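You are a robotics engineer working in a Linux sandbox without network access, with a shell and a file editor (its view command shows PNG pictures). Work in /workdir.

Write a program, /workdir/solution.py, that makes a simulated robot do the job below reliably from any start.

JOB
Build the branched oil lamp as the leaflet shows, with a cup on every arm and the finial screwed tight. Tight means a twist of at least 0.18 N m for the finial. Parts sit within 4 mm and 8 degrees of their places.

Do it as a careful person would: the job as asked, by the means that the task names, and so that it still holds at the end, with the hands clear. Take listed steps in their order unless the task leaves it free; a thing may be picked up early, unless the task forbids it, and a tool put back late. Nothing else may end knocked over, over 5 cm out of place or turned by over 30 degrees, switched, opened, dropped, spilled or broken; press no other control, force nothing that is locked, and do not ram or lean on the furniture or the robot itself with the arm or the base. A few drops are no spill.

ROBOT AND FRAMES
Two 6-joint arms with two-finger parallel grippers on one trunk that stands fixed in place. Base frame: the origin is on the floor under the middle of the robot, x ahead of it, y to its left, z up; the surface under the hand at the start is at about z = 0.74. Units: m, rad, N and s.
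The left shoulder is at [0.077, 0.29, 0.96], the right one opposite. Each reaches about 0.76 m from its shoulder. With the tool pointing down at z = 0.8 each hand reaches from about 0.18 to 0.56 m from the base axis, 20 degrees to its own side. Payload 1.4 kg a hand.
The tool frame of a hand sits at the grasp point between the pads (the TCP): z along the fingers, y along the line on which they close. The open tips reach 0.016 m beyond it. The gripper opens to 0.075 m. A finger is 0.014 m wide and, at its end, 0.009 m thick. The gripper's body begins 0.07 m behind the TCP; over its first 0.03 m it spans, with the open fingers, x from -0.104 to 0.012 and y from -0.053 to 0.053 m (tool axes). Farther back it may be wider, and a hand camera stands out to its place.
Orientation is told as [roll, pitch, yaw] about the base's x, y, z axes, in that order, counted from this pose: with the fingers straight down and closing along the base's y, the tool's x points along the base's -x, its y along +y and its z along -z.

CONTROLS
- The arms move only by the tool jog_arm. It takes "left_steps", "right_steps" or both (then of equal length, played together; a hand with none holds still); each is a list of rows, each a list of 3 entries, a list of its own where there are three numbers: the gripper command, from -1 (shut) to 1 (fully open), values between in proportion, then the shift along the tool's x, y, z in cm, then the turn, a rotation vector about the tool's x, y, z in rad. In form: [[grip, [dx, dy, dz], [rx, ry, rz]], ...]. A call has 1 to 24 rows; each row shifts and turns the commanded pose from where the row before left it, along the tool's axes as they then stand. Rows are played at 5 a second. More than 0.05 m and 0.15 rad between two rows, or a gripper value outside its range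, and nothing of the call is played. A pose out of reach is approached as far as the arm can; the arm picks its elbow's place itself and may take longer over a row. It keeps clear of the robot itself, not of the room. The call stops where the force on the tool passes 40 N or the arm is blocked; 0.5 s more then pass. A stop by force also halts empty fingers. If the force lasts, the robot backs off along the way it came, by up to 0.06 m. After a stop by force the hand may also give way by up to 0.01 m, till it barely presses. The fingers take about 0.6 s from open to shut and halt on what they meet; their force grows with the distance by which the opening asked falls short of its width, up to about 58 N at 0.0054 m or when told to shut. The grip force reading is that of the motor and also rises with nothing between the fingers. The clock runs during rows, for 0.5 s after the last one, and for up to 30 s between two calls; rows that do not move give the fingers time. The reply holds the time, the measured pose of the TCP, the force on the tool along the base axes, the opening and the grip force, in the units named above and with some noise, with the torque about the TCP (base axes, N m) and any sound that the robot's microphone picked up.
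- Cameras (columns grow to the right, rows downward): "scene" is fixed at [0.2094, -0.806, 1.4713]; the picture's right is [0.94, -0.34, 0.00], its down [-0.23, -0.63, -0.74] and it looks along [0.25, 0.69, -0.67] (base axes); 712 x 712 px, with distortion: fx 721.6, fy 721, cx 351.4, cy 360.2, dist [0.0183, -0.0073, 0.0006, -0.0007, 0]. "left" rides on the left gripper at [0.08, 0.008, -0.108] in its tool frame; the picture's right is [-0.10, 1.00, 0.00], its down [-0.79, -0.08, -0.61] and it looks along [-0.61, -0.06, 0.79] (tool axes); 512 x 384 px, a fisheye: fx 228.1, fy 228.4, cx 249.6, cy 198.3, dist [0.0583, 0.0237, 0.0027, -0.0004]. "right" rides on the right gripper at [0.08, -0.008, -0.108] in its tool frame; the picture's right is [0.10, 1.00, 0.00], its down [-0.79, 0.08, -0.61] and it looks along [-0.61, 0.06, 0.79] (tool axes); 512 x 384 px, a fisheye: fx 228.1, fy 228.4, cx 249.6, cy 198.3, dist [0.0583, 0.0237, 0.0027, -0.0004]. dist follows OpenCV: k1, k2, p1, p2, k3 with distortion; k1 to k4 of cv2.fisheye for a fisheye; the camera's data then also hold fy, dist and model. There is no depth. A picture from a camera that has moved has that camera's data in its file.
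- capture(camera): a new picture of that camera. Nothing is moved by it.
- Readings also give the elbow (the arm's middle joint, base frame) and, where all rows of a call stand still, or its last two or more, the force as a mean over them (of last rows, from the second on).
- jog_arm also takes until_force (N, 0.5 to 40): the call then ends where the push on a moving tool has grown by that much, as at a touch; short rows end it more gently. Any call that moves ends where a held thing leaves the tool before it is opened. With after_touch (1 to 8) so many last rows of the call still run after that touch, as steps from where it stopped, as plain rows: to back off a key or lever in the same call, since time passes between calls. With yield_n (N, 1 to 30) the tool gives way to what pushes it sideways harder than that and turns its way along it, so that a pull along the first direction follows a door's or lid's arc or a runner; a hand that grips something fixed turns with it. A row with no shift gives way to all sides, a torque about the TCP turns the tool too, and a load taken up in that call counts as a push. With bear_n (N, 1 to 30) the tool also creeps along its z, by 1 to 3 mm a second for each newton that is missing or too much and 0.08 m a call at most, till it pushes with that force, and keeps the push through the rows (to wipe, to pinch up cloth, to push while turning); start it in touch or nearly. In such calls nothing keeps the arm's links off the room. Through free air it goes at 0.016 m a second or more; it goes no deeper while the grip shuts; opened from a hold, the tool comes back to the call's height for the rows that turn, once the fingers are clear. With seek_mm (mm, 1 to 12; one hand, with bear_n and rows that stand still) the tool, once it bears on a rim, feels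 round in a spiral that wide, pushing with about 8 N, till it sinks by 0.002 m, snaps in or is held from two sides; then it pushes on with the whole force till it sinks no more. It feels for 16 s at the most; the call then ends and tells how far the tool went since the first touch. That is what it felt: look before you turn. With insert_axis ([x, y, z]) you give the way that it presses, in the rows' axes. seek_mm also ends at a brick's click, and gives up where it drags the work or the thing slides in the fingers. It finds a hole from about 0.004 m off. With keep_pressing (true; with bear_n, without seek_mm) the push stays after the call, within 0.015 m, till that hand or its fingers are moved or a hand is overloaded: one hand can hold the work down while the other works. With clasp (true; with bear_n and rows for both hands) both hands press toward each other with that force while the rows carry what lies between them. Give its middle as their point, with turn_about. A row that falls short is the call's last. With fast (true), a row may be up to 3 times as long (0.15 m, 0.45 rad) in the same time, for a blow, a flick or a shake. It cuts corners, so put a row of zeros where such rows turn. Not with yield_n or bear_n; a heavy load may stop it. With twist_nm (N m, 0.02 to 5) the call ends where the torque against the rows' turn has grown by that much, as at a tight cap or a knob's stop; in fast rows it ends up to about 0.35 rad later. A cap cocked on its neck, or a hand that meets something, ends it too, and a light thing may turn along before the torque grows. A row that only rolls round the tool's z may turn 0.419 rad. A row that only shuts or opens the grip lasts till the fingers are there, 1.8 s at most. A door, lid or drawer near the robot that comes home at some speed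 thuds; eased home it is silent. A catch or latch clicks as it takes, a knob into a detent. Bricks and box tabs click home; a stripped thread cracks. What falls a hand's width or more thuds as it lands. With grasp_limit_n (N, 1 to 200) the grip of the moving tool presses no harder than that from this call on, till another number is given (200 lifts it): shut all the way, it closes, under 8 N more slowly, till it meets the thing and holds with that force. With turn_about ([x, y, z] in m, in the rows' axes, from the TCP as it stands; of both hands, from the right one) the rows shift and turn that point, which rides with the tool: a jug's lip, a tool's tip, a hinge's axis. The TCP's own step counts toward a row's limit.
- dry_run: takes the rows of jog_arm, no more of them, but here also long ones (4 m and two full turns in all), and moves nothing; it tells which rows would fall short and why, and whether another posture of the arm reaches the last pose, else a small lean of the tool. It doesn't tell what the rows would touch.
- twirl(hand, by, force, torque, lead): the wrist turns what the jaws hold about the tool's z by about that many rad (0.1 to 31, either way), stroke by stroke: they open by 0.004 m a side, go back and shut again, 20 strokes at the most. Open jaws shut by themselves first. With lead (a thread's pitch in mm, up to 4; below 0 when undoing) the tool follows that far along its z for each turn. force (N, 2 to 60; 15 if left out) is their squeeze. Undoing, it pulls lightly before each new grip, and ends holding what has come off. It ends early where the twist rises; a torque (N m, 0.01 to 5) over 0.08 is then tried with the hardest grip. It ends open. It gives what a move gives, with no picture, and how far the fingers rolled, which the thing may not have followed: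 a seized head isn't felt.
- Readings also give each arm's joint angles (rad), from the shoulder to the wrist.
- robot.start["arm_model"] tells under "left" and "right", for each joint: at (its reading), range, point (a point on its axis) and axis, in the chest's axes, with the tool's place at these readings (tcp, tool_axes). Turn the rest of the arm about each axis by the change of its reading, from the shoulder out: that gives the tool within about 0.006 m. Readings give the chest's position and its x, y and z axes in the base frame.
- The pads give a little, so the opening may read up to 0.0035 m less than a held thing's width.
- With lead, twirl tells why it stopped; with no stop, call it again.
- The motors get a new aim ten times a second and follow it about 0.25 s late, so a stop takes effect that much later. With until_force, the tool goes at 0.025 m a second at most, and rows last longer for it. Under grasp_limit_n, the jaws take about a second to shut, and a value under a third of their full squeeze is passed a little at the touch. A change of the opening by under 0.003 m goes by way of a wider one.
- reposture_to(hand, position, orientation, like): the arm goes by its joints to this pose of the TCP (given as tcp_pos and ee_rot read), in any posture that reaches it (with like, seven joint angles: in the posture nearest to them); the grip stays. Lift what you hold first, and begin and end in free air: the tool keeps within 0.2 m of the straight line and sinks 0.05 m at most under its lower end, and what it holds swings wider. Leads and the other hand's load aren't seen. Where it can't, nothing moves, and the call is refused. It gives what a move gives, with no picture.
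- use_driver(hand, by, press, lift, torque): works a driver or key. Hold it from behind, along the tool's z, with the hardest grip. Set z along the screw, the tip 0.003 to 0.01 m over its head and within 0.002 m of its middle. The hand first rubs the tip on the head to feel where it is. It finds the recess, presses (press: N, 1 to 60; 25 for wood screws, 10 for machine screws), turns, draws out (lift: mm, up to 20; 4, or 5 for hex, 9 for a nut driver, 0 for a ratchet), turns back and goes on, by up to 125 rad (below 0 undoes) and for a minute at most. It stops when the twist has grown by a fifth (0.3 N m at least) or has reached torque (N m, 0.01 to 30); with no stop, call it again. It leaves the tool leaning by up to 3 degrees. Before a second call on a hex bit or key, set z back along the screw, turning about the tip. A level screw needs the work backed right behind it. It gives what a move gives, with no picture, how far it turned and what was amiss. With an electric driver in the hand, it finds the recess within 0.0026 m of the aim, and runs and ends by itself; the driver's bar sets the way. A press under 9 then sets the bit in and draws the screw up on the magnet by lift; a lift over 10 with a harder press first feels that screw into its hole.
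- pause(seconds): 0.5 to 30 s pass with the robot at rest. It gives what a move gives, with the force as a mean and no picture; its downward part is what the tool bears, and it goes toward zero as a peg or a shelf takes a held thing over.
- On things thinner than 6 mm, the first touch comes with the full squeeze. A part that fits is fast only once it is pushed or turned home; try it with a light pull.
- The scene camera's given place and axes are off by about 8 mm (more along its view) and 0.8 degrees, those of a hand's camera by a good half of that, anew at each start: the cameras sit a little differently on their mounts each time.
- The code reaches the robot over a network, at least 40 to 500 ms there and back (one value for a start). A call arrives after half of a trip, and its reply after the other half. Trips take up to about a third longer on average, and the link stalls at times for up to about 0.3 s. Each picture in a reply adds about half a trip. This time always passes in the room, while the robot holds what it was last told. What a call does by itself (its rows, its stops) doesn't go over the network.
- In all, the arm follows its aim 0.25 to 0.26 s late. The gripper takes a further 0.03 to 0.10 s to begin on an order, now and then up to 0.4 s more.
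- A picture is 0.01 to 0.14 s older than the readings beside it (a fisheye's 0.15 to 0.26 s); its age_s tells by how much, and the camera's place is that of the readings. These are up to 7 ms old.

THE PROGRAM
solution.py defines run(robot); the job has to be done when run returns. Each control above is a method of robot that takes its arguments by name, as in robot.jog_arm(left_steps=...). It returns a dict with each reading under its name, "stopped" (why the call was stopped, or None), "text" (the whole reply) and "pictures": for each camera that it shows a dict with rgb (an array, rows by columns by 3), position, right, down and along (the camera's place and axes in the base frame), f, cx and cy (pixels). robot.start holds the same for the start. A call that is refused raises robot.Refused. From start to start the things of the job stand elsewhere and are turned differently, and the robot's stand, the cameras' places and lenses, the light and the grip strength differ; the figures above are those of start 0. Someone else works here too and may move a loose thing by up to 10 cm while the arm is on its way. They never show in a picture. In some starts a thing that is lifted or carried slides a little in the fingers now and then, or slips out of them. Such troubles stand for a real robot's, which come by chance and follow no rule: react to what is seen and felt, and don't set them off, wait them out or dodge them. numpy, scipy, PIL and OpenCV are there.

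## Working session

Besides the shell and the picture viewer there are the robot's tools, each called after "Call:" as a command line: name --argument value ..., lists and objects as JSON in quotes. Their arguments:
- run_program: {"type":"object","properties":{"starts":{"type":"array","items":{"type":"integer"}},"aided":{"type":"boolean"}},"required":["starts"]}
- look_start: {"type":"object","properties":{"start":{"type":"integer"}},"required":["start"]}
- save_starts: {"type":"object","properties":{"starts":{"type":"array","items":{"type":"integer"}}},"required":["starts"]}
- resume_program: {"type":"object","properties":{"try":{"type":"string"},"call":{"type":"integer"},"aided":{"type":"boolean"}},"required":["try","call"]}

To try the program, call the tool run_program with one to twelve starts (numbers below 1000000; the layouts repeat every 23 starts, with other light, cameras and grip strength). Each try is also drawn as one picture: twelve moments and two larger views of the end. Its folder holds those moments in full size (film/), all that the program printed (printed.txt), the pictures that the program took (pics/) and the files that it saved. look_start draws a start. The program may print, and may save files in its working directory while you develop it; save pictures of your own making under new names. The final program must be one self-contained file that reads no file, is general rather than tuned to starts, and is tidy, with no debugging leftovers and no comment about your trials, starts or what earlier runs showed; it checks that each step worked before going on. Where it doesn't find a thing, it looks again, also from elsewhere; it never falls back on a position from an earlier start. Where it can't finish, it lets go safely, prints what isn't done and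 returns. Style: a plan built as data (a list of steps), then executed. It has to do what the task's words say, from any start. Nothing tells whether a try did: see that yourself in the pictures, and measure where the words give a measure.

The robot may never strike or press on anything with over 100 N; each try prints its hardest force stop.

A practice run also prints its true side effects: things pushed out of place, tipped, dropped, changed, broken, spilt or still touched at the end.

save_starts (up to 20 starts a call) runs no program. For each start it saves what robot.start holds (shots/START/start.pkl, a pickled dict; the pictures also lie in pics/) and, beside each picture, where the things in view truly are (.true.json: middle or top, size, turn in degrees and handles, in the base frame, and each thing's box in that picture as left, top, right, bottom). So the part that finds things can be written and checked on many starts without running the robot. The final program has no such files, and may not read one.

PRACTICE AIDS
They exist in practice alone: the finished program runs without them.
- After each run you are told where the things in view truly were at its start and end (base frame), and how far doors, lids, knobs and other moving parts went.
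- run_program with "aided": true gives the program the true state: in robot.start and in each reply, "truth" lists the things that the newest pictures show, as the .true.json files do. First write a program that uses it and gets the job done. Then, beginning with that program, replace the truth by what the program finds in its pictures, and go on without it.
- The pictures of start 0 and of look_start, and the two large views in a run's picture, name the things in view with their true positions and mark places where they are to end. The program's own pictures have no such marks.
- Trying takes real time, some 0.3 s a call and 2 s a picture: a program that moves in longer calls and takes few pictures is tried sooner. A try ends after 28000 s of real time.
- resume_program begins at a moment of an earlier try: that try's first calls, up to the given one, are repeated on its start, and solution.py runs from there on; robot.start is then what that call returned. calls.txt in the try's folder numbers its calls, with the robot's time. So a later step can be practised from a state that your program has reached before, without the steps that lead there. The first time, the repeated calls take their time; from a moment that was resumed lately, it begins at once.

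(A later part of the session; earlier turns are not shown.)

```bash
cd /workdir; cat src/head.py src/kin.py src/cam.py
```

```text
from functools import cached_property

import numpy as np
import cv2
from numpy.lib.stride_tricks import sliding_window_view
from scipy import fft, ndimage, sparse
from scipy.optimize import least_squares
from scipy.sparse.csgraph import dijkstra
from scipy.sparse.linalg import spsolve
from scipy.spatial import ConvexHull, cKDTree
from scipy.spatial.transform import Rotation


# ---------------------------------------------------------------- poses

EX, EY, EZ = np.eye(3)
DOWN = np.diag([-1.0, 1.0, -1.0])        # tool axes with the fingers straight down
TABLE = 0.74


def unit(v):
    v = np.asarray(v, float)
    return v / np.linalg.norm(v, axis=-1, keepdims=True)


def wrap(a):
    return (a + np.pi) % (2 * np.pi) - np.pi


def rot(v):
    """Rotation matrix of a rotation vector."""
    return cv2.Rodrigues(np.asarray(v, float).reshape(3, 1))[0]


def rotvec(R):
    return Rotation.from_matrix(R).as_rotvec()


def spin(axis, angle):
    """Rotation(s) about the x, y or z axis (0, 1, 2); angle may be an array."""
    angle = np.asarray(angle, float)
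    c, s = np.cos(angle), np.sin(angle)
    R = np.zeros(angle.shape + (3, 3))
    i, j = (axis + 1) % 3, (axis + 2) % 3
    R[..., axis, axis] = 1
    R[..., i, i] = R[..., j, j] = c
    R[..., j, i], R[..., i, j] = s, -s
    return R


def pose(R=None, p=(0, 0, 0)):
    R = np.eye(3) if R is None else np.asarray(R, float)
    p = np.asarray(p, float)
    T = np.zeros(np.broadcast_shapes(R.shape[:-2], p.shape[:-1]) + (4, 4))
    T[..., :3, :3], T[..., :3, 3], T[..., 3, 3] = R, p, 1
    return T


def shift(x=0.0, y=0.0, z=0.0):
    return pose(p=(x, y, z))


def inv(T):
    Rt = np.swapaxes(T[..., :3, :3], -1, -2)
    return pose(Rt, -(Rt @ T[..., :3, 3:])[..., 0])


def apply(T, points):
    return np.asarray(points, float) @ np.swapaxes(T[..., :3, :3], -1, -2) + (
        T[:3, 3] if T.ndim == 2 else T[..., None, :3, 3])


def moved(T, d):
    """The pose T shifted by d along the base axes."""
    T = T.copy()
    T[..., :3, 3] += d
    return T


def twist(x):
    """Pose from six numbers: a shift and a rotation vector."""
    return pose(rot(x[3:6]), x[:3])


def untwist(T):
    return np.r_[T[:3, 3], rotvec(T[:3, :3])]


def gap(A, B):
    """Distance and angle between two poses."""
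    d = untwist(inv(A) @ B)
    return np.linalg.norm(d[:3]), np.linalg.norm(d[3:])


def between(A, B, s):
    return A @ twist(s * untwist(inv(A) @ B))


# ---------------------------------------------------------------- kinematics

SIDES = ('left', 'right')
SIGN = {'left': 1.0, 'right': -1.0}
Q_LOW = np.array([-2.583, -1.535, 0.035, -1.535, 0.035, -2.059])
Q_HIGH = np.array([3.019, 2.059, 3.054, 1.535, 3.106, 2.059])
UPPER_ARM, FOREARM, WRIST_DROP = 0.264, np.array([0.245, 0.0, 0.06]), 0.074
WRIST_IN_TOOL = np.array([-0.044, 0.0, -0.1663])


def shoulder(side):
    return np.array([0.06, 0.3 * SIGN[side], 0.96])


def link_frames(side, q):
    """Poses of the six links (the last one is the tool) for joint angles q (..., 6)."""
    q, s = np.asarray(q, float), SIGN[side]
    f1 = pose(spin(2, -s * q[..., 0]), shoulder(side))
    f2 = f1 @ pose(spin(1, q[..., 1]), (0.02, 0, 0))
    f3 = f2 @ pose(spin(1, q[..., 2] - np.pi / 2), (0, 0, UPPER_ARM))
    f4 = f3 @ pose(spin(1, q[..., 3] - np.pi / 2), FOREARM)
    f5 = f4 @ pose(spin(0, s * (q[..., 4] - np.pi / 2)), (0, 0, -WRIST_DROP))
    f6 = f5 @ pose(spin(2, s * q[..., 5]) @ DOWN) @ pose(p=-WRIST_IN_TOOL)
    return f1, f2, f3, f4, f5, f6


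def forward(side, q):
    return link_frames(side, q)[5]


def inverse(side, T):
    """Joint angles for tool poses T (..., 4, 4), and how far (rad) they keep from the joints' ends."""
    s, R = SIGN[side], T[..., :3, :3]
    w = T[..., :3, 3] + R @ WRIST_IN_TOOL - shoulder(side)
    azimuth = np.arctan2(w[..., 1], w[..., 0])
    M = spin(2, -azimuth) @ R @ DOWN
    pitch = np.arctan2(M[..., 0, 2], M[..., 2, 2])
    sway = -np.arcsin(np.clip(M[..., 1, 2], -1, 1))
    roll = np.arctan2(M[..., 1, 0], M[..., 1, 1])
    u = np.hypot(w[..., 0], w[..., 1]) - 0.02 + WRIST_DROP * np.sin(pitch)
    v = w[..., 2] + WRIST_DROP * np.cos(pitch)
    a, b = UPPER_ARM, np.linalg.norm(FOREARM)
    cosine = (u * u + v * v - a * a - b * b) / (2 * a * b)
    bend = np.arccos(np.clip(cosine, -1, 1))
    lean = np.arctan2(u, v) - np.arctan2(b * np.sin(bend), a + b * np.cos(bend))
    elbow = bend + np.arctan2(FOREARM[2], FOREARM[0])
    q = np.stack([-s * azimuth, lean, elbow, wrap(pitch - lean - elbow + np.pi),
                  np.pi / 2 + s * sway, s * roll], -1)
    room = np.minimum(q - Q_LOW, Q_HIGH - q).min(-1)
    room = np.minimum(room, np.where(cosine < 1, bend - 0.3, -0.3 - (cosine - 1)))
    return q, room


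# ---------------------------------------------------------------- cameras

class Lens:
    """Projection between camera coordinates and pixels, for both lens models."""

    def __init__(self, picture):
        self.f = np.array([picture['f'], picture.get('fy', picture['f'])], float)
        self.c = np.array([picture['cx'], picture['cy']], float)
        self.k = np.array(picture.get('dist', np.zeros(5)), float)
        self.fisheye = picture.get('model') == 'fisheye'
        self.height, self.width = picture['rgb'].shape[:2]
        self._grid = None

    def project(self, X):
        x, y, z = X[..., 0], X[..., 1], X[..., 2]
        k = self.k
        if self.fisheye:
            r = np.sqrt(x * x + y * y) + 1e-12
            t = np.minimum(np.arctan2(r, z), 1.6)
            t2 = t * t
            s = t * (1 + t2 * (k[0] + t2 * (k[1] + t2 * (k[2] + t2 * k[3])))) / r
            u, v = x * s, y * s
        else:
            z = np.maximum(z, 1e-3)
            x, y = np.clip(x / z, -1.5, 1.5), np.clip(y / z, -1.5, 1.5)
            r2 = x * x + y * y
            s = 1 + r2 * (k[0] + r2 * (k[1] + r2 * k[4]))
            u = x * s + 2 * k[2] * x * y + k[3] * (r2 + 2 * x * x)
            v = y * s + 2 * k[3] * x * y + k[2] * (r2 + 2 * y * y)
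        return np.stack([u * self.f[0] + self.c[0], v * self.f[1] + self.c[1]], -1)

    def rays(self, uv):
        d = (np.asarray(uv, float) - self.c) / self.f
        k = self.k
        if self.fisheye:
            r = np.linalg.norm(d, axis=-1) + 1e-12
            t = r.copy()
            for _ in range(8):
                t2 = t * t
                t -= (t * (1 + t2 * (k[0] + t2 * (k[1] + t2 * (k[2] + t2 * k[3])))) - r) / (
                    1 + t2 * (3 * k[0] + t2 * (5 * k[1] + t2 * (7 * k[2] + t2 * 9 * k[3]))))
            return np.concatenate([d * (np.sin(t) / r)[..., None], np.cos(t)[..., None]], -1)
        X = np.concatenate([d, np.ones(d.shape[:-1] + (1,))], -1)
        for _ in range(5):
            X[..., :2] += d - (self.project(X) - self.c) / self.f
        return unit(X)

    @property
    def grid(self):
        """The ray of every pixel."""
        if self._grid is None:
            self._grid = self.rays(np.stack(np.meshgrid(np.arange(self.width), np.arange(self.height)), -1))
        return self._grid


def stated_pose(picture):
    u, _, vt = np.linalg.svd(np.c_[picture['right'], picture['down'], picture['along']])
    return pose(u @ vt, picture['position'])


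def pixel_rates(lens, X):
    """How the pixels of camera-frame points X move as the points do: (N, 2, 3)."""
    base = lens.project(X)
    return base, np.stack([(lens.project(X + 1e-6 * e) - base) * 1e6 for e in np.eye(3)], -1)


def point_rates(X):
    """How points X move under a small twist of their frame: (N, 3, 6)."""
    J = np.zeros((len(X), 3, 6))
    J[:, :, :3] = np.eye(3)
    J[:, :, 3:] = np.cross(np.eye(3)[None], X[:, None, :]).transpose(0, 2, 1)
    return J


def spread(millimetres, degrees):
    """Information matrix of a pose that is known to so many mm and degrees."""
    sigma = np.r_[np.broadcast_to(millimetres, 3) * 1e-3, np.radians(np.broadcast_to(degrees, 3))]
    return np.diag(sigma ** -2.0)


def loosened(information, millimetres, degrees):
    return np.linalg.inv(np.linalg.inv(information) + np.linalg.inv(spread(millimetres, degrees)))


class View:
    """A picture with its camera's pose and what its colours show."""

    def __init__(self, picture, camera, side=None):
        self.lens, self.at, self.side = Lens(picture), camera, side
        self.information = spread(15, 3)
        self.rgb = np.asarray(picture['rgb'])
        self.hidden = np.zeros(self.rgb.shape[:2], bool)
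        self.tint = None
        self.marks = None

    @cached_property
    def clear(self):
        """One where the picture shows the room, away from its border and the gripper."""
        lit = cv2.morphologyEx((self.rgb.max(-1) > 12).astype(np.uint8), cv2.MORPH_CLOSE, np.ones((9, 9), np.uint8))
        return cv2.erode(lit * ~self.hidden, np.ones((5, 5), np.uint8), borderValue=0).astype(np.float32)

    @cached_property
    def shades(self):
        """Red, green and blue from zero to one, and how much like brass each pixel is."""
        rgb = cv2.GaussianBlur(self.rgb.astype(np.float32), (0, 0), 0.5) / 255
        return np.dstack([rgb, self.brass])

    @cached_property
    def brass(self):
        red, yellow = self.ratios(0.5)
        return np.clip(yellow / 0.7, 0, 1)

    def ratios(self, blur=0.0):
        """Log of red over green and of green over blue, counted from the table's colour."""
        rgb = self.rgb.astype(np.float32)
        light = np.log((cv2.GaussianBlur(rgb, (0, 0), blur) if blur else rgb) + 4)
        red, yellow = light[..., 0] - light[..., 1], light[..., 1] - light[..., 2]
        if self.tint is None:
            reddish = (red > 0.35) & (yellow < 0.3) & (rgb[..., 0] > 50)
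            enough = reddish.sum() > 2000
            self.tint = (np.median(red[reddish]), np.median(yellow[reddish])) if enough else (0.5, 0.13)
        return red - self.tint[0], yellow - self.tint[1]

    def table(self):
        red, yellow = self.ratios(0.8)
        return (np.abs(red) < 0.15) & (np.abs(yellow) < 0.09) & (self.rgb[..., 0] > 45) & ~self.hidden

    def pixels(self, points):
        return self.lens.project(apply(inv(self.at), points))

    def sample(self, image, points, outside=0):
        """The image's values where the points lie in the picture."""
        uv = self.pixels(points).reshape(-1, 2)
        return sample(image, uv, outside).reshape(np.shape(points)[:-1] + image.shape[2:])


def sample(image, uv, outside=0):
    """Bilinear samples of an image at any number of pixels (N, 2)."""
    n = len(uv)
    padded = np.zeros((-(-max(n, 1) // 1024) * 1024, 2), np.float32)
    padded[:n] = uv
    out = cv2.remap(image, padded.reshape(-1, 1024, 2), None, cv2.INTER_LINEAR,
                    borderMode=cv2.BORDER_CONSTANT, borderValue=outside)
    return out.reshape((-1,) + image.shape[2:])[:n]
```

```bash
cd /workdir; cat src/table.py src/shape.py
```

```text
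# ---------------------------------------------------------------- the table's mottling as a map

class TableMap:
    """A mosaic of the table top, by which a picture tells where its camera truly is."""
    CORNER, CELL, SHAPE, TILE = np.array([0.12, -0.88]), 0.001, (720, 1600), 8

    def __init__(self):
        self.total = np.zeros(self.SHAPE, np.float32)
        self.weight = np.zeros(self.SHAPE, np.float32)
        self.texture = np.zeros(self.SHAPE, np.float32)

    def points(self, cells):
        cells = np.asarray(cells, float)
        return np.concatenate([self.CORNER + cells * self.CELL, np.full(cells.shape[:-1] + (1,), TABLE)], -1)

    def flatten(self, view, camera):
        """The picture laid on the table: the window it covers, its texture, and the worth of each cell."""
        t = self.TILE
        rows, cols = np.meshgrid(*(np.arange(n // t) * t + (t - 1) / 2 for n in self.SHAPE), indexing='ij')
        X = apply(inv(camera), self.points(np.stack([rows, cols], -1)))
        uv = view.lens.project(X).astype(np.float32)
        grain = (X * X).sum(-1) / max(camera[2, 3] - TABLE, 0.01) / view.lens.f[0]
        bare = cv2.erode(view.table().astype(np.uint8), np.ones((5, 5), np.uint8))
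        i, j = np.nonzero(cv2.remap(bare, uv, None, cv2.INTER_NEAREST) * (grain < 0.0035))
        if len(i) < 20:
            return None
        box = np.s_[max(i.min() - 2, 0):i.max() + 3, max(j.min() - 2, 0):j.max() + 3]
        window = tuple(slice(b.start * t, b.start * t + n * t) for b, n in zip(box, grain[box].shape))
        uv = cv2.resize(uv[box], None, fx=t, fy=t, interpolation=cv2.INTER_LINEAR)
        grain = cv2.resize(grain[box].astype(np.float32), None, fx=t, fy=t)
        shade = cv2.GaussianBlur(np.log(view.rgb[..., 1:].sum(-1, dtype=np.float32) + 8), (0, 0), 0.6)
        shade = cv2.remap(shade, uv, None, cv2.INTER_LINEAR)
        seen = cv2.remap(bare, uv, None, cv2.INTER_NEAREST) * (grain < 0.0035).astype(np.uint8)
        seen = cv2.erode(seen, np.ones((5, 5), np.uint8)).astype(np.float32)
        fine, coarse = (cv2.GaussianBlur(shade * seen, (0, 0), s) / (cv2.GaussianBlur(seen, (0, 0), s) + 1e-4)
                        for s in (1.3, 5.0))
        return window, np.clip(fine - coarse, -0.08, 0.08) * seen, seen / (grain * 1000 + 1) ** 4

    def add(self, view):
        flat = self.flatten(view, view.at)
        if flat:
            window, texture, worth = flat
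            self.total[window] += texture * worth
            self.weight[window] += worth
            self.texture[window] = self.total[window] / (self.weight[window] + 1e-9)

    def match(self, view, camera, half, reach, step, likeness=0.5, most=260):
        """Patches of the mosaic found again in the picture: their cells and their pixels."""
        flat = self.flatten(view, camera)
        if not flat:
            return np.zeros((0, 2), int), np.zeros((0, 2))
        window, texture, worth = flat
        known, corner, rim = self.texture[window], np.array([w.start for w in window]), half + reach
        shared = cv2.blur(((worth > 0) & (self.weight[window] > 0)).astype(np.float32), (2 * half + 1,) * 2)
        first = -corner % step
        cells = np.argwhere(shared[first[0]::step, first[1]::step] > 0.55) * step + first
        cells = cells[::1 + len(cells) // most]
        if not len(cells):
            return cells, np.zeros((0, 2))
        side, span = 2 * half + 1, 2 * reach + 1
        size, n = (fft.next_fast_len(2 * rim + 1, True),) * 2, np.arange(len(cells))
        energy = cv2.boxFilter(texture * texture, -1, (side, side), normalize=False, borderType=cv2.BORDER_CONSTANT)
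        patch, area, energy = (sliding_window_view(np.pad(image, r), (2 * r + 1,) * 2)[cells[:, 0], cells[:, 1]]
                               for image, r in ((known, half), (texture, rim), (energy, reach)))
        c = fft.irfft2(fft.rfft2(area, size) * np.conj(fft.rfft2(patch, size)), size)[:, :span, :span]
        c /= np.sqrt(np.maximum(energy, 1e-3) * (patch * patch).sum((1, 2), keepdims=True) + 1e-9)
        peak = np.stack(np.unravel_index(c.reshape(len(c), -1).argmax(1), (span, span)), -1)
        a, b = np.clip(peak, 1, span - 2).T
        top = c[n, a, b]
        fraction = [(lo - hi) / (2 * (lo + hi) - 4 * top - 1e-9)
                    for lo, hi in ((c[n, a - 1, b], c[n, a + 1, b]), (c[n, a, b - 1], c[n, a, b + 1]))]
        good = (top > likeness) & (peak[:, 0] == a) & (peak[:, 1] == b)
        found = self.points((cells + corner + peak - reach + np.transpose(fraction))[good])
        return cells[good] + corner, view.lens.project(apply(inv(camera), found))

    def locate(self, view, wide=False):
        """Corrects the view's camera pose by the mosaic; tells whether that worked."""
        stages = ((24, 48, 32, 6.0), (20, 12, 24, 1.5)) if wide else ((18, 9, 20, 1.5),)
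        camera = view.at
        for half, reach, step, slack in stages + ((14, 3, 16, 0.4),):
            cells, uv = self.match(view, camera, half, reach, step)
            if len(cells) < 10:
                return False
            for scale in (4 * slack, 2 * slack, slack, slack, slack):
                X = apply(inv(camera), self.points(cells))
                at, rates = pixel_rates(view.lens, X)
                J, miss = -rates @ point_rates(X), at - uv
                weight = 1 / (1 + (miss ** 2).sum(1) / scale ** 2) ** 2 / 0.5 ** 2
                H = np.einsum('n,nia,nib->ab', weight, J, J) + view.information
                pull = np.einsum('n,nia,ni->a', weight, J, miss) + view.information @ untwist(inv(view.at) @ camera)
                camera = camera @ twist(-np.linalg.solve(H, pull))
        good = np.linalg.norm(miss, axis=1) < 0.8
        if good.sum() < max(10, 0.4 * len(good)):
            return False
        view.at, view.information, view.marks = camera, loosened(H, 0.15, 0.03), (cells[good], uv[good])
        return True

    def adjust(self, views):
        """Bundle adjustment of the views' cameras and of the table's patches that they share."""
        matches = [self.match(v, v.at, 14, 4, 24, likeness=0.6, most=10000) for v in views]
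        owner = np.concatenate([np.full(len(cells), k) for k, (cells, _) in enumerate(matches)])
        uv = np.vstack([m[1] for m in matches])
        cells, patch = np.unique(np.vstack([m[0] for m in matches]), axis=0, return_inverse=True)
        patch, points, n = patch.ravel(), self.points(cells), len(views)
        cameras = np.array([v.at for v in views])
        columns = np.c_[owner[:, None] * 6 + np.arange(6), 6 * n + patch[:, None] * 2 + np.arange(2)]
        for scale in (1.0, 1.0, 0.5, 0.3, 0.3, 0.3):
            back = inv(cameras)[owner]
            X = np.einsum('nij,nj->ni', back[:, :3, :3], points[patch]) + back[:, :3, 3]
            at, rates = pixel_rates(views[0].lens, X)
            weight = 1 / np.sqrt(1 + ((at - uv) ** 2).sum(1) / scale ** 2)
            J = np.concatenate([-rates @ point_rates(X), (rates @ back[:, :3, :3])[..., :2]], -1)
            J = sparse.csr_matrix(((J * weight[:, None, None]).ravel(),
                                   (np.repeat(np.arange(2 * len(X)), 8), np.repeat(columns, 2, 0).ravel())),
                                  shape=(2 * len(X), 6 * n + 2 * len(points)))
            step = -spsolve((J.T @ J + 30 * sparse.eye(J.shape[1])).tocsc(), J.T @ ((at - uv) * weight[:, None]).ravel())
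            cameras = cameras @ np.array([twist(x) for x in step[:6 * n].reshape(n, 6)])
            points[:, :2] += step[6 * n:].reshape(-1, 2)
        for view, camera in zip(views, cameras):
            view.at = camera


# ---------------------------------------------------------------- where the hand truly is

MOUNT = {'left': twist(np.array([0.0801, 0.0078, -0.1075, -0.4972, -0.5468, 1.6012])),
         'right': twist(np.array([0.0799, -0.0082, -0.1078, -0.5345, -0.4838, 1.4146]))}
LINK_MASSES = ((1, 1.2, (0, 0, 0.13)), (2, 1.0, (0.12, 0, 0.05)), (3, 0.45, (0.04, 0, -0.06)),
               (4, 0.4, (0, 0, -0.03)), (5, 0.7, (-0.044, 0, -0.09)))


def gravity_torques(side, q):
    frames, s = link_frames(side, q), SIGN[side]
    axes = [-s * frames[0][..., :3, 2]] + [f[..., :3, 1] for f in frames[1:4]] + [s * frames[4][..., :3, 0]]
    torque = np.zeros(np.shape(q))
    for link, mass, centre in LINK_MASSES:
        at = frames[link][..., :3, :3] @ np.array(centre, float) + frames[link][..., :3, 3]
        for j in range(1, min(link, 4) + 1):
            arm = at - frames[j][..., :3, 3]
            torque[..., j] += 9.81 * mass * (arm[..., 0] * axes[j][..., 1] - arm[..., 1] * axes[j][..., 0])
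    return torque


class Linkage:
    """The true pose of a hand and its camera, from the motors' readings.

    Its numbers: the joints' offsets, the lean of the arm's base, the camera's seat, and each joint's
    sag under weight, play under weight and play against the way it last turned."""
    DEG, MM = np.radians(1), 0.001
    USUAL = np.r_[np.zeros(18), np.array([0, .04, .02, .2, .03, 0, 0, 0, 0, .2, .13, 0, -.11, -.01, -.01, -.02, -.04, -.03]) * DEG]
    DOUBT = np.r_[np.array([.5, .7, .7, 3, 1.5, 1.5]) * DEG, [3 * MM] * 3, np.array([.7, 1.2, .3]) * DEG,
                  [4 * MM] * 3, [.6 * DEG] * 3,
                  np.array([.001, .03, .05, .08, .06, .001, .001, .001, .001, .1, .07, .001, .04, .02, .02, .03, .03, .02]) * DEG]

    def __init__(self, side):
        self.side, self.numbers, self.sightings = side, self.USUAL.copy(), []

    def base(self, x):
        return shift(*shoulder(self.side)) @ twist(x[6:12]) @ shift(*-shoulder(self.side))

    def bend(self, q, way, x, torque=None):
        torque = gravity_torques(self.side, q) if torque is None else torque
        return x[:6] + x[18:24] * torque + x[24:30] * np.tanh(torque / 0.15) + x[30:] * way

    def frames(self, q, way):
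        base = self.base(self.numbers)
        return [base @ f for f in link_frames(self.side, q + self.bend(q, way, self.numbers))]

    def tool(self, q, way):
        return self.frames(q, way)[5]

    def joints(self, tool, way=0.0):
        """The readings at which the hand truly stands at this pose, and their room."""
        x = self.numbers
        q, room = inverse(self.side, inv(self.base(x)) @ tool)
        return q - self.bend(q, way, x), room

    @property
    def mount(self):
        return MOUNT[self.side] @ twist(self.numbers[12:18])

    def misfit(self, x, cameras, q, way, torque):
        """How the cameras of the sightings differ from the model's, in units of its usual error."""
        model = self.base(x) @ forward(self.side, q + self.bend(q, way, x, torque)) @ MOUNT[self.side] @ twist(x[12:18])
        turn = Rotation.from_matrix(cameras[:, :3, :3] @ np.swapaxes(model[:, :3, :3], 1, 2)).as_rotvec()
        return np.c_[(cameras[:, :3, 3] - model[:, :3, 3]) / 0.0005, turn / 0.0015].ravel()

    def record(self):
        cameras = np.array([v.at for v in self.sightings])
        q, way = np.array([v.q for v in self.sightings]), np.array([v.way for v in self.sightings])
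        return cameras, q, way, gravity_torques(self.side, q)

    def refit(self):
        record = self.record()
        start = (self.numbers - self.USUAL) / self.DOUBT
        fit = least_squares(lambda y: np.r_[self.misfit(self.USUAL + y * self.DOUBT, *record), y], start,
                            loss='soft_l1', f_scale=2.0, max_nfev=6)
        self.numbers = self.USUAL + fit.x * self.DOUBT


def calibrate(linkages):
    """Fits both linkages to their sightings, and shifts, turns and scales the sightings to suit."""
    records, middle = [k.record() for k in linkages], np.array([0.45, 0, TABLE])

    def regauged(cameras, g):
        out = cameras.copy()
        out[:, :3, 3] = (out[:, :3, 3] - middle) * (1 + 0.03 * g[3])
        return pose(spin(2, 0.05 * g[2]), middle + [0.03 * g[0], 0.03 * g[1], 0]) @ out

    def misfit(y):
        return np.concatenate([k.misfit(k.USUAL + x * k.DOUBT, regauged(r[0], y), *r[1:])
                               for k, r, x in zip(linkages, records, y[4:].reshape(2, -1))] + [y])

    y = least_squares(misfit, np.zeros(4 + 2 * len(Linkage.USUAL)), loss='soft_l1', f_scale=2.0, max_nfev=25).x
    for k, r, x in zip(linkages, records, y[4:].reshape(2, -1)):
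        k.numbers = k.USUAL + x * k.DOUBT
        for view, camera in zip(k.sightings, regauged(r[0], y)):
            view.at = camera


# ---------------------------------------------------------------- shapes

def pieces(length, size):
    return max(int(np.ceil(length / size - 1e-6)), 1)


def steps(length, size):
    """The middles of equal pieces of a length, as fractions of it."""
    n = pieces(length, size)
    return (np.arange(n) + 0.5) / n


class Shape:
    """A rigid form: convex solids, points on its skin, and samples of its edges.

    An edge sample is a point, the edge's direction, and the normals of the two faces that meet there."""
    FACES = 14

    def __init__(self, solids=(), skin=(), edges=()):
        self.solids = np.reshape(solids, (-1, self.FACES, 4))
        self.skin, self.edges = np.reshape(skin, (-1, 3)), np.reshape(edges, (-1, 4, 3))
        self.sharp = (self.edges[:, 2] * self.edges[:, 3]).sum(1) < 0.5
        self.middle = (self.skin.min(0) + self.skin.max(0)) / 2 if len(self.skin) else np.zeros(3)
        self.radius = np.linalg.norm(self.skin - self.middle, axis=1).max(initial=0.0)

    def __add__(self, other):
        return Shape(np.vstack([self.solids, other.solids]), np.vstack([self.skin, other.skin]),
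                     np.vstack([self.edges, other.edges]))

    def placed(self, T):
        edges = self.edges @ T[:3, :3].T
        edges[:, 0] += T[:3, 3]
        return Shape(self.solids @ inv(T), apply(T, self.skin), edges)

    def depth(self, points):
        """About how far the points lie outside (below zero: inside)."""
        return (points @ self.solids[:, :, :3].reshape(-1, 3).T + self.solids[:, :, 3].ravel()).reshape(
            points.shape[:-1] + self.solids.shape[:2]).max(-1).min(-1)

    def hides(self, points, eye, margin=0.0):
        """Which points the shape hides from the eye."""
        normals, level = self.solids[:, :, :3], self.solids[:, :, 3] - margin
        a = (points @ normals.reshape(-1, 3).T).reshape((-1,) + level.shape) + level
        b = normals @ eye + level
        t = a / (a - b + 1e-12)
        enter, leave = np.where(a > 0, t, 0).max(-1), np.where(b > 0, t, 1).min(-1)
        return ((enter < leave) & ~((a > 0) & (b > 0)).any(-1)).any(-1)

    def tidied(self):
        """The shape without the edges and skin that lie inside it."""
        outward = self.edges[:, 0] + 0.0003 * unit(self.edges[:, 2] + self.edges[:, 3])
        return Shape(self.solids, self.skin[self.depth(self.skin) > -0.001], self.edges[self.depth(outward) > 0])


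def hull_planes(corners):
    planes = ConvexHull(corners).equations
    planes = planes[np.unique(planes.round(5) + 0.0, axis=0, return_index=True)[1]]
    return planes[np.arange(Shape.FACES) % len(planes)]


def edge_samples(a, b, first, second):
    s = steps(np.linalg.norm(b - a), 0.002)[:, None]
    return np.stack(np.broadcast_arrays(a + s * (b - a), unit(b - a), first, second), 1)


def convex(corners, grain=0.004):
    """The convex solid that these corners span."""
    hull, skin, edges = ConvexHull(corners), [], []
    for face, (corner_ids, neighbours) in enumerate(zip(hull.simplices, hull.neighbors)):
        triangle, normal = hull.points[corner_ids], hull.equations[face, :3]
        n = pieces(np.linalg.norm(triangle - np.roll(triangle, 1, 0), axis=1).max(), grain)
        skin.append(np.array([(i, j, n - i - j) for i in range(n + 1) for j in range(n + 1 - i)]) @ triangle / n)
        for k, other in enumerate(neighbours):
            if other > face and normal @ hull.equations[other, :3] < 0.999:
                edges.append(edge_samples(triangle[k - 1], triangle[k - 2], normal, hull.equations[other, :3]))
    skin = np.vstack([hull.points[hull.vertices]] + skin)
    keep = np.unique(np.round(skin / grain), axis=0, return_index=True)[1]
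    return Shape(hull_planes(corners), skin[keep], np.vstack(edges))


def box(x, y, z, grain=0.004):
    """A box from its spans in mm; a single number is a width about zero."""
    spans = [(-s / 2, s / 2) if np.isscalar(s) else s for s in (x, y, z)]
    return convex(np.stack(np.meshgrid(*spans), -1).reshape(-1, 3) / 1000, grain)


def prism_edges(corners, low, high):
    """The edges of an upright prism over a polygon (mm, anticlockwise)."""
    bottom, top = (np.c_[corners, np.full(len(corners), z)] / 1000 for z in (low, high))
    walls, edges = unit(np.cross(np.roll(top, -1, 0) - top, EZ)), []
    for k in range(len(corners)):
        edges += [edge_samples(top[k - 1], top[k], EZ, walls[k - 1]),
                  edge_samples(bottom[k - 1], bottom[k], -EZ, walls[k - 1])]
        if np.cross(walls[k - 1], walls[k])[2] > 0:
            edges.append(edge_samples(bottom[k], top[k], walls[k - 1], walls[k]))
    return np.vstack(edges)


def square_hole(x, side, z):
    """The mouth of a square hole in a top face (mm)."""
    corners = (np.array([(-1, -1, 0), (1, -1, 0), (1, 1, 0), (-1, 1, 0)]) * side / 2 + (x, 0, z)) / 1000
    return Shape(edges=[e for a, b in zip(corners, np.roll(corners, -1, 0))
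                        for e in edge_samples(a, b, EZ, unit(np.cross(EZ, b - a)))])


def turned(profile, grain=0.004):
    """A solid of revolution about z from its profile: (radius, height) in mm, from below round to the top."""
    profile = np.array(profile, float) / 1000
    slope = unit(np.diff(profile, axis=0))
    normal = np.c_[slope[:, 1], -slope[:, 0]]
    n = 4 * max(pieces(2 * np.pi * profile[:, 0].max(), 0.012), 6)
    angles, half = np.arange(n) * 2 * np.pi / n, np.pi / n

    def ring(rz, angles):
        return np.c_[rz[0] * np.cos(angles), rz[0] * np.sin(angles), np.full(len(angles), rz[1])]

    solids, skin, edges = [], [], []
    for k, (a, b) in enumerate(zip(profile[:-1], profile[1:])):
        if k and slope[k - 1] @ normal[k] > 0:
            edges.append(np.stack([ring(a, angles), ring((1, 0), angles + np.pi / 2),
                                   ring(normal[k - 1], angles), ring(normal[k], angles)], 1))
        if slope[k, 1] > 0.05:
            for s in steps(np.linalg.norm(b - a), 0.002):
                edges.append(np.stack([ring(a + s * (b - a), angles), ring(slope[k], angles),
                                       ring(normal[k], angles - half), ring(normal[k], angles + half)], 1))
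            if b[1] > profile[:k + 1, 1].max():
                solids.append(hull_planes(np.vstack([ring(p, np.arange(12) * np.pi / 6) for p in (a, b)])))
        for s in np.linspace(0, 1, pieces(np.linalg.norm(b - a), grain), endpoint=False):
            at = a + s * (b - a)
            skin.append(ring(at, 2 * np.pi * steps(2 * np.pi * at[0], grain)))
    return Shape(solids, np.vstack(skin + [(0, 0, profile[-1, 1])]), np.vstack(edges))


def tube(a, b, radius):
    """A round bar in the xz plane between two points (x, z), in mm."""
    along = np.subtract(b, a)
    bar = turned([(radius, 0), (radius, np.hypot(*along))])
    return bar.placed(pose(spin(1, np.arctan2(*along)), (a[0] / 1000, 0, a[1] / 1000)))
```

```bash
cd /workdir; cat src/fit.py src/body.py src/hand.py
```

```text
# ---------------------------------------------------------------- fitting shapes to pictures

class Sighting:
    """A shape in a picture. Its pose in the camera is a chain of uncertain poses, some of them inverted."""

    def __init__(self, view, shape, chain, blockers=(), brass=True):
        self.view, self.shape, self.chain, self.blockers, self.brass = view, shape, chain, blockers, brass
        self.support, self.count = 0.0, 0

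    def links(self):
        return [inv(link.at) if inverted else link.at for link, inverted in self.chain]

    def relative(self):
        T = np.eye(4)
        for link in self.links():
            T = T @ link
        return T

    def choose(self, most=260):
        """Picks the edge samples that the camera should see: outlines and sharp creases."""
        T, edges, lens = self.relative(), self.shape.edges, self.view.lens
        eye = inv(T)[:3, 3]
        facing = np.einsum('nki,ni->nk', edges[:, 2:], unit(eye - edges[:, 0]))
        rim = facing[:, 0] * facing[:, 1] < 0
        index = np.nonzero(rim | (self.shape.sharp & (facing.min(1) > 0.2)))[0]
        index = index[sample(self.view.clear, lens.project(apply(T, edges[index, 0]))) > 0.9]
        index = index[np.linspace(0, len(index) - 1, min(len(index), 2 * most)).astype(int)]
        outward = unit(edges[index, 2] + edges[index, 3])
        keep = ~self.shape.hides(edges[index, 0] + 0.0004 * outward, eye)
        index, outward = index[keep], outward[keep]
        for shape, at in self.blockers:
            back = inv(at) @ self.view.at
            keep = ~shape.hides(apply(back @ T, edges[index, 0] + 0.001 * outward), back[:3, 3], 0.0007)
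            index, outward = index[keep], outward[keep]
        self.index, self.outward, self.rim = index, outward, rim[index]

    def search(self, reach):
        """Looks across each chosen edge, this many pixels each way, for the edge in the picture."""
        T, edges, lens = self.relative(), self.shape.edges[self.index], self.view.lens
        at, rates = pixel_rates(lens, apply(T, edges[:, 0]))
        along, out = (np.einsum('nij,nj->ni', rates, d @ T[:3, :3].T) for d in (edges[:, 1], self.outward))
        across = unit(along[:, ::-1] * (1, -1) + 1e-9)
        across *= np.where((across * out).sum(1) < 0, -1, 1)[:, None]
        offsets = np.arange(-np.ceil(reach) - 2, np.ceil(reach) + 2.1, 0.5)
        line = (at[:, None] + offsets[:, None] * across[:, None]).reshape(-1, 2)
        shade = sample(self.view.shades, line).reshape(len(at), len(offsets), 4)
        offset, self.strength, self.bare = locate_edges(shade, offsets, reach, self.rim & self.brass)
        self.across, self.found = across, at + offset[:, None] * across
        self.share = np.minimum(np.linalg.norm(along, axis=1) * 0.002 / 3, 1)

    def misses(self):
        """How far (pixels) the model's edges lie from the found ones, and the rates of that for each link."""
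        links, X = self.links(), self.shape.edges[self.index, 0]
        inner = []
        for link in links[::-1]:
            inner.append(X)
            X = apply(link, X)
        at, rates = pixel_rates(self.view.lens, X)
        row, J = np.einsum('ni,nij->nj', self.across, rates), []
        for (_, inverted), link, local in zip(self.chain, links, inner[::-1]):
            if inverted:
                J.append(-np.c_[row, np.cross(apply(link, local), row)])
            row = row @ link[:3, :3]
            if not inverted:
                J.append(np.c_[row, np.cross(local, row)])
        return ((at - self.found) * self.across).sum(1), J


def locate_edges(shade, offsets, reach, outline):
    """The likeliest edge on each line of samples: its offset, its strength, and whether brass ends there."""
    rise = shade[:, 2:] - shade[:, :-2]
    offsets, n = offsets[1:-1], np.arange(len(shade))
    brass = shade[..., 3]
    bare = outline & (brass[:, len(offsets) // 2:].min(1) < 0.3) & (brass[:, :len(offsets) // 2 + 2].max(1) > 0.6)
    fading = np.sqrt(2 * np.maximum(-rise[..., 3], 0) * np.maximum(rise[..., 2] - rise[..., 1], 0))
    score = np.where(bare[:, None], fading, np.linalg.norm(rise[..., :3], axis=-1))
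    peak = (score[:, 1:-1] >= score[:, :-2]) & (score[:, 1:-1] > score[:, 2:]) & (np.abs(offsets[1:-1]) <= reach)
    rank = np.sqrt(score[:, 1:-1]) * peak * np.exp(-(offsets[1:-1] / reach) ** 2)
    k = rank.argmax(1) + 1
    low, top, high = score[n, k - 1], score[n, k], score[n, k + 1]
    fraction = np.clip((low - high) / (2 * (low + high) - 4 * top - 1e-9), -0.5, 0.5)
    return offsets[k] + 0.5 * fraction, top * peak[n, k - 1], bare


def fit(sightings, reaches=(5, 3, 2)):
    """Moves all uncertain poses of the sightings till the edges agree; updates what is known of them."""
    unknowns = list({id(link): link for s in sightings for link, _ in s.chain}.values())
    place = {id(link): slice(6 * k, 6 * k + 6) for k, link in enumerate(unknowns)}
    priors = [link.at for link in unknowns]
    for reach in reaches:
        for s in sightings:
            s.choose()
            s.search(reach)
        for scale in (reach / 2, reach / 3, reach / 4):
            H, pull = np.zeros((6 * len(unknowns),) * 2), np.zeros(6 * len(unknowns))
            for link, prior in zip(unknowns, priors):
                k = place[id(link)]
                H[k, k], pull[k] = link.information, link.information @ untwist(inv(prior) @ link.at)
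            for s in sightings:
                miss, rates = s.misses()
                J = np.zeros((len(miss), len(pull)))
                for (link, _), rate in zip(s.chain, rates):
                    J[:, place[id(link)]] += rate
                trust = np.clip(s.strength / np.where(s.bare, 0.12, 0.08), 0, 1) ** 2
                weight = s.share * trust / (1 + (miss / scale) ** 2) ** 2 / np.where(s.bare, 0.7, 0.8) ** 2
                H += J.T @ (J * weight[:, None])
                pull += J.T @ (miss * weight)
                s.count, s.support = len(miss), (trust * (np.abs(miss) < 0.9)).sum() / max(len(miss), 1)
            step = -np.linalg.solve(H, pull)
            for link in unknowns:
                link.at = link.at @ twist(step[place[id(link)]])
    doubt = np.linalg.inv(H)
    for link in unknowns:
        link.information = np.linalg.inv(doubt[place[id(link)], place[id(link)]])


# ---------------------------------------------------------------- the robot's own bulk

def finger(sign):
    """One finger, from the pad's plane outward: its slim end and its broad root."""
    levels = ((16, -7, 7, 9), (0, -10, 8, 9), (-24, -32, 9, 15), (-52, -92, 10, 23), (-70, -92, 10, 24))
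    rings = np.array([[(x, sign * y, z) for x in (back, front) for y in (0, thick)] for z, back, front, thick in levels])
    return [convex(rings[span].reshape(-1, 3) / 1000, 0.008) for span in (np.s_[:3], np.s_[2:])]


FINGERS = {sign: finger(sign) for sign in (-1, 1)}
PALM = [box((-104, 12), 106, (-100, -70), 0.012), box((-78, -10), 68, (-200, -100), 0.012)]
CAMERA = [box((-10, 88), 8, (-122, -114), 0.012), box((62, 98), 28, (-127, -92), 0.012)]
LIMBS = [(1, box(76, 76, (0, 264), 0.02)), (2, box((-45, 90), 90, (-45, 90), 0.02)),
         (2, box((90, 245), 60, (30, 90), 0.02)), (3, box((-35, 95), 76, (-110, 35), 0.012))]
TRUNK = np.vstack([box((60, 130), 860, (760, 900), 0.02).skin, box((-20, 60), 140, (900, 1400), 0.02).skin])


def gripper(side, tool, width):
    """The solids of a gripper and their poses; tool may be a stack of poses."""
    camera = tool @ shift(y=0.008 * SIGN[side])
    return ([(shape, tool @ shift(y=sign * width / 2)) for sign in (-1, 1) for shape in FINGERS[sign]]
            + [(shape, tool) for shape in PALM] + [(shape, camera) for shape in CAMERA])


def whole_arm(side, frames, width):
    return gripper(side, frames[5], width) + [(shape, frames[k]) for k, shape in LIMBS]


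def skin_of(solids):
    return np.vstack([apply(at, shape.skin) for shape, at in solids] + [np.zeros((0, 3))])


class Obstacles:
    """What an arm has to keep clear of: the table, and clouds of points that each ask for an extra margin."""
    AMPLE = 0.03

    def __init__(self, *clouds):
        self.clouds = [(cKDTree(points), extra) for points, extra in clouds if len(points)]

    def room(self, solids, load=None, enough=AMPLE, table=True):
        """The clearance, up to what is enough, for each of a stack of poses of some solids and a load."""
        room = np.full(len(solids[0][1]), enough)
        for shape, poses in solids + ([load] if load else []):
            middles = poses[:, :3, :3] @ shape.middle + poses[:, :3, 3]
            if table and middles[:, 2].min() - shape.radius < TABLE + enough:
                room = np.minimum(room, (poses[:, 2, :3] @ shape.skin.T).min(1) + poses[:, 2, 3] - TABLE)
            for tree, extra in self.clouds:
                reach = shape.radius + enough + extra
                for k in np.nonzero((tree.query(middles, distance_upper_bound=reach)[0] < reach) & (room > -0.004))[0]:
                    if len(shape.solids) == 1:
                        near = tree.data[tree.query_ball_point(middles[k], reach)]
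                        free = shape.depth((near - poses[k, :3, 3]) @ poses[k, :3, :3]).min()
                    else:
                        free = tree.query(apply(poses[k], shape.skin[::2]), distance_upper_bound=enough + extra + 0.002)[0].min() - 0.002
                    room[k] = min(room[k], free - extra)
        return room


# ---------------------------------------------------------------- moving a hand

class Trouble(Exception):
    """A step did not work out."""


class Hand:
    """One arm with its gripper and camera: its readings, its command, and its ways of moving."""
    OPEN = 0.075
    LEVER = np.array([0.4, 0.45, 0.35, 0.28, 0.2, 0.12])      # how far the hand moves for a turn of each joint
    FRICTION = np.radians([0.12, 0.32, 0.3, 0.35, 0.28, 0.2])

    def __init__(self, robot, side):
        self.robot, self.side, self.linkage = robot, side, Linkage(side)
        self.q, self.way, self.offset = None, np.zeros(6), np.eye(4)
        self.opening, self.load, self.other = self.OPEN, None, None
        self.note(robot.start)
        self.command = self.reading

    def note(self, reply):
        turn = Rotation.from_euler('xyz', reply[self.side + '_ee_rot']).as_matrix()
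        self.reading = pose(turn @ DOWN, reply[self.side + '_tcp_pos'])
        q = inverse(self.side, self.reading)[0]
        if self.q is not None:
            self.way = np.clip(self.way + (q - self.q) / 0.002, -1, 1)
        self.q, self.width = q, reply[self.side + '_width']
        self.force = np.array(reply.get(self.side + '_mean force', reply[self.side + '_contact_force']), float)

    def call(self, control, **arguments):
        reply = getattr(self.robot, control)(**arguments)
        self.note(reply)
        self.other.note(reply)
        return reply

    @property
    def tool(self):
        """Where the tool truly is."""
        return self.offset @ self.linkage.tool(self.q, self.way)

    def joints(self, tool):
        return self.linkage.joints(inv(self.offset) @ tool, self.way)

    def solids(self, q=None, width=None):
        frames = [self.offset @ f for f in self.linkage.frames(self.q if q is None else q, self.way)]
        return whole_arm(self.side, frames, self.width if width is None else width)

    def room(self, obstacles, q, width=None, enough=Obstacles.AMPLE):
        solids = self.solids(q, width)
        load = self.load and (self.load.shape, solids[4][1] @ self.linkage.mount @ self.load.at)
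        return obstacles.room(solids, load, enough)

    def play(self, aims, rest=0, **options):
        """Plays commanded poses as rows; tells why they were cut short, if they were."""
        aims = list(aims) + [aims[-1] if len(aims) else self.command] * rest
        grip = float(np.clip(2 * self.opening / self.OPEN - 1, -1, 1))
        for first in range(0, len(aims), 24):
            batch = [self.command] + aims[first:first + 24]
            moves = [untwist(inv(a) @ b) for a, b in zip(batch, batch[1:])]
            rows = [[grip, (100 * m[:3]).tolist(), m[3:].tolist()] for m in moves]
            self.reply = self.call('jog_arm', **{self.side + '_steps': rows}, **options)
            stop = self.reply['stopped'] or ('out of reach' in self.reply['text'] and 'out of reach')
            self.command = self.reading if stop else batch[-1]
            if stop:
                return stop
        return None

    def aims(self, corners, pace=0.04):
        """Commanded poses along straight lines between joint angles, in steps that a row allows."""
        aims, last = [], self.command
        for a, b in zip([inverse(self.side, self.command)[0]] + list(corners), corners):
            n = 1
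            while True:
                leg = forward(self.side, a + np.linspace(0, 1, n + 1)[1:, None] * (b - a))
                worst = max(max(d / pace, t / 0.14) for d, t in map(gap, [last] + list(leg), leg))
                if worst <= 1:
                    break
                n = max(n + 1, int(n * worst))
            aims, last = aims + list(leg), leg[-1]
        return aims

    def route(self, goal, obstacles, margin=0.012):
        """Joint angles, one after the other, that lead freely to the goal; None if there are none."""
        rng = np.random.default_rng(len(self.linkage.sightings))
        ends = np.array([self.q, goal])
        tools, slack = forward(self.side, ends), np.minimum(self.room(obstacles, ends) - 0.002, margin)
        away = [moved(T, d) for T in tools for d in (0.05 * EZ, 0.12 * EZ, 0.2 * EZ, -0.07 * T[:3, 2])]
        lifted, reach = inverse(self.side, np.array(away))
        drawn = ends[rng.integers(0, 2, 90)] + rng.normal(0, 0.3, (90, 6)) * (1, 0.6, 0.6, 1, 1, 1) - (0, 0.2, 0.2, 0, 0, 0)
        nodes = np.clip(np.vstack([lifted[reach > -0.4], drawn]), Q_LOW + 0.15, Q_HIGH - 0.15)
        nodes[:, 2] = np.maximum(nodes[:, 2], 0.6)
        nodes = np.vstack([ends, nodes])
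        cost = np.linalg.norm((nodes[:, None] - nodes) * self.LEVER, axis=-1) + 0.03
        checked = set()
        for attempt in range(150):
            if attempt == 1:
                cramped = 2 + np.nonzero(self.room(obstacles, nodes[2:], enough=margin) < margin)[0]
                cost[cramped], cost[:, cramped] = 0, 0
            before, path = dijkstra(cost, indices=0, return_predecessors=True)[1], [1]
            while path[0] > 0:
                path.insert(0, before[path[0]])
            if path[0] < 0:
                return None
            for a, b in zip(path, path[1:]):
                if (a, b) not in checked:
                    s = steps(cost[a, b], 0.012)
                    q = nodes[a] + s[:, None] * (nodes[b] - nodes[a])
                    need = (slack + 0.2 * np.linalg.norm((q[:, None] - ends) * self.LEVER, axis=-1) - 0.003).min(1)
                    if (self.room(obstacles, q, enough=margin) < np.minimum(need, margin)).any():
                        cost[a, b] = cost[b, a] = 0
                        break
                    checked.add((a, b))
            else:
                return nodes[path[1:]]
        return None

    def travel(self, goal, obstacles):
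        """Goes through free air to these joint angles; tells whether it got there."""
        for _ in range(3):
            route = self.route(goal, obstacles)
            if route is None:
                return False
            aims = self.aims([q for q in route for _ in range(2)])
            stop = self.play(aims, rest=1)
            self.offset = np.eye(4)
            if not stop:
                lag = self.q + self.FRICTION * self.way - goal
                self.command = forward(self.side, goal + lag * np.clip(np.abs(lag) / 0.02, 0.2, 1))
                return True
        return False
```

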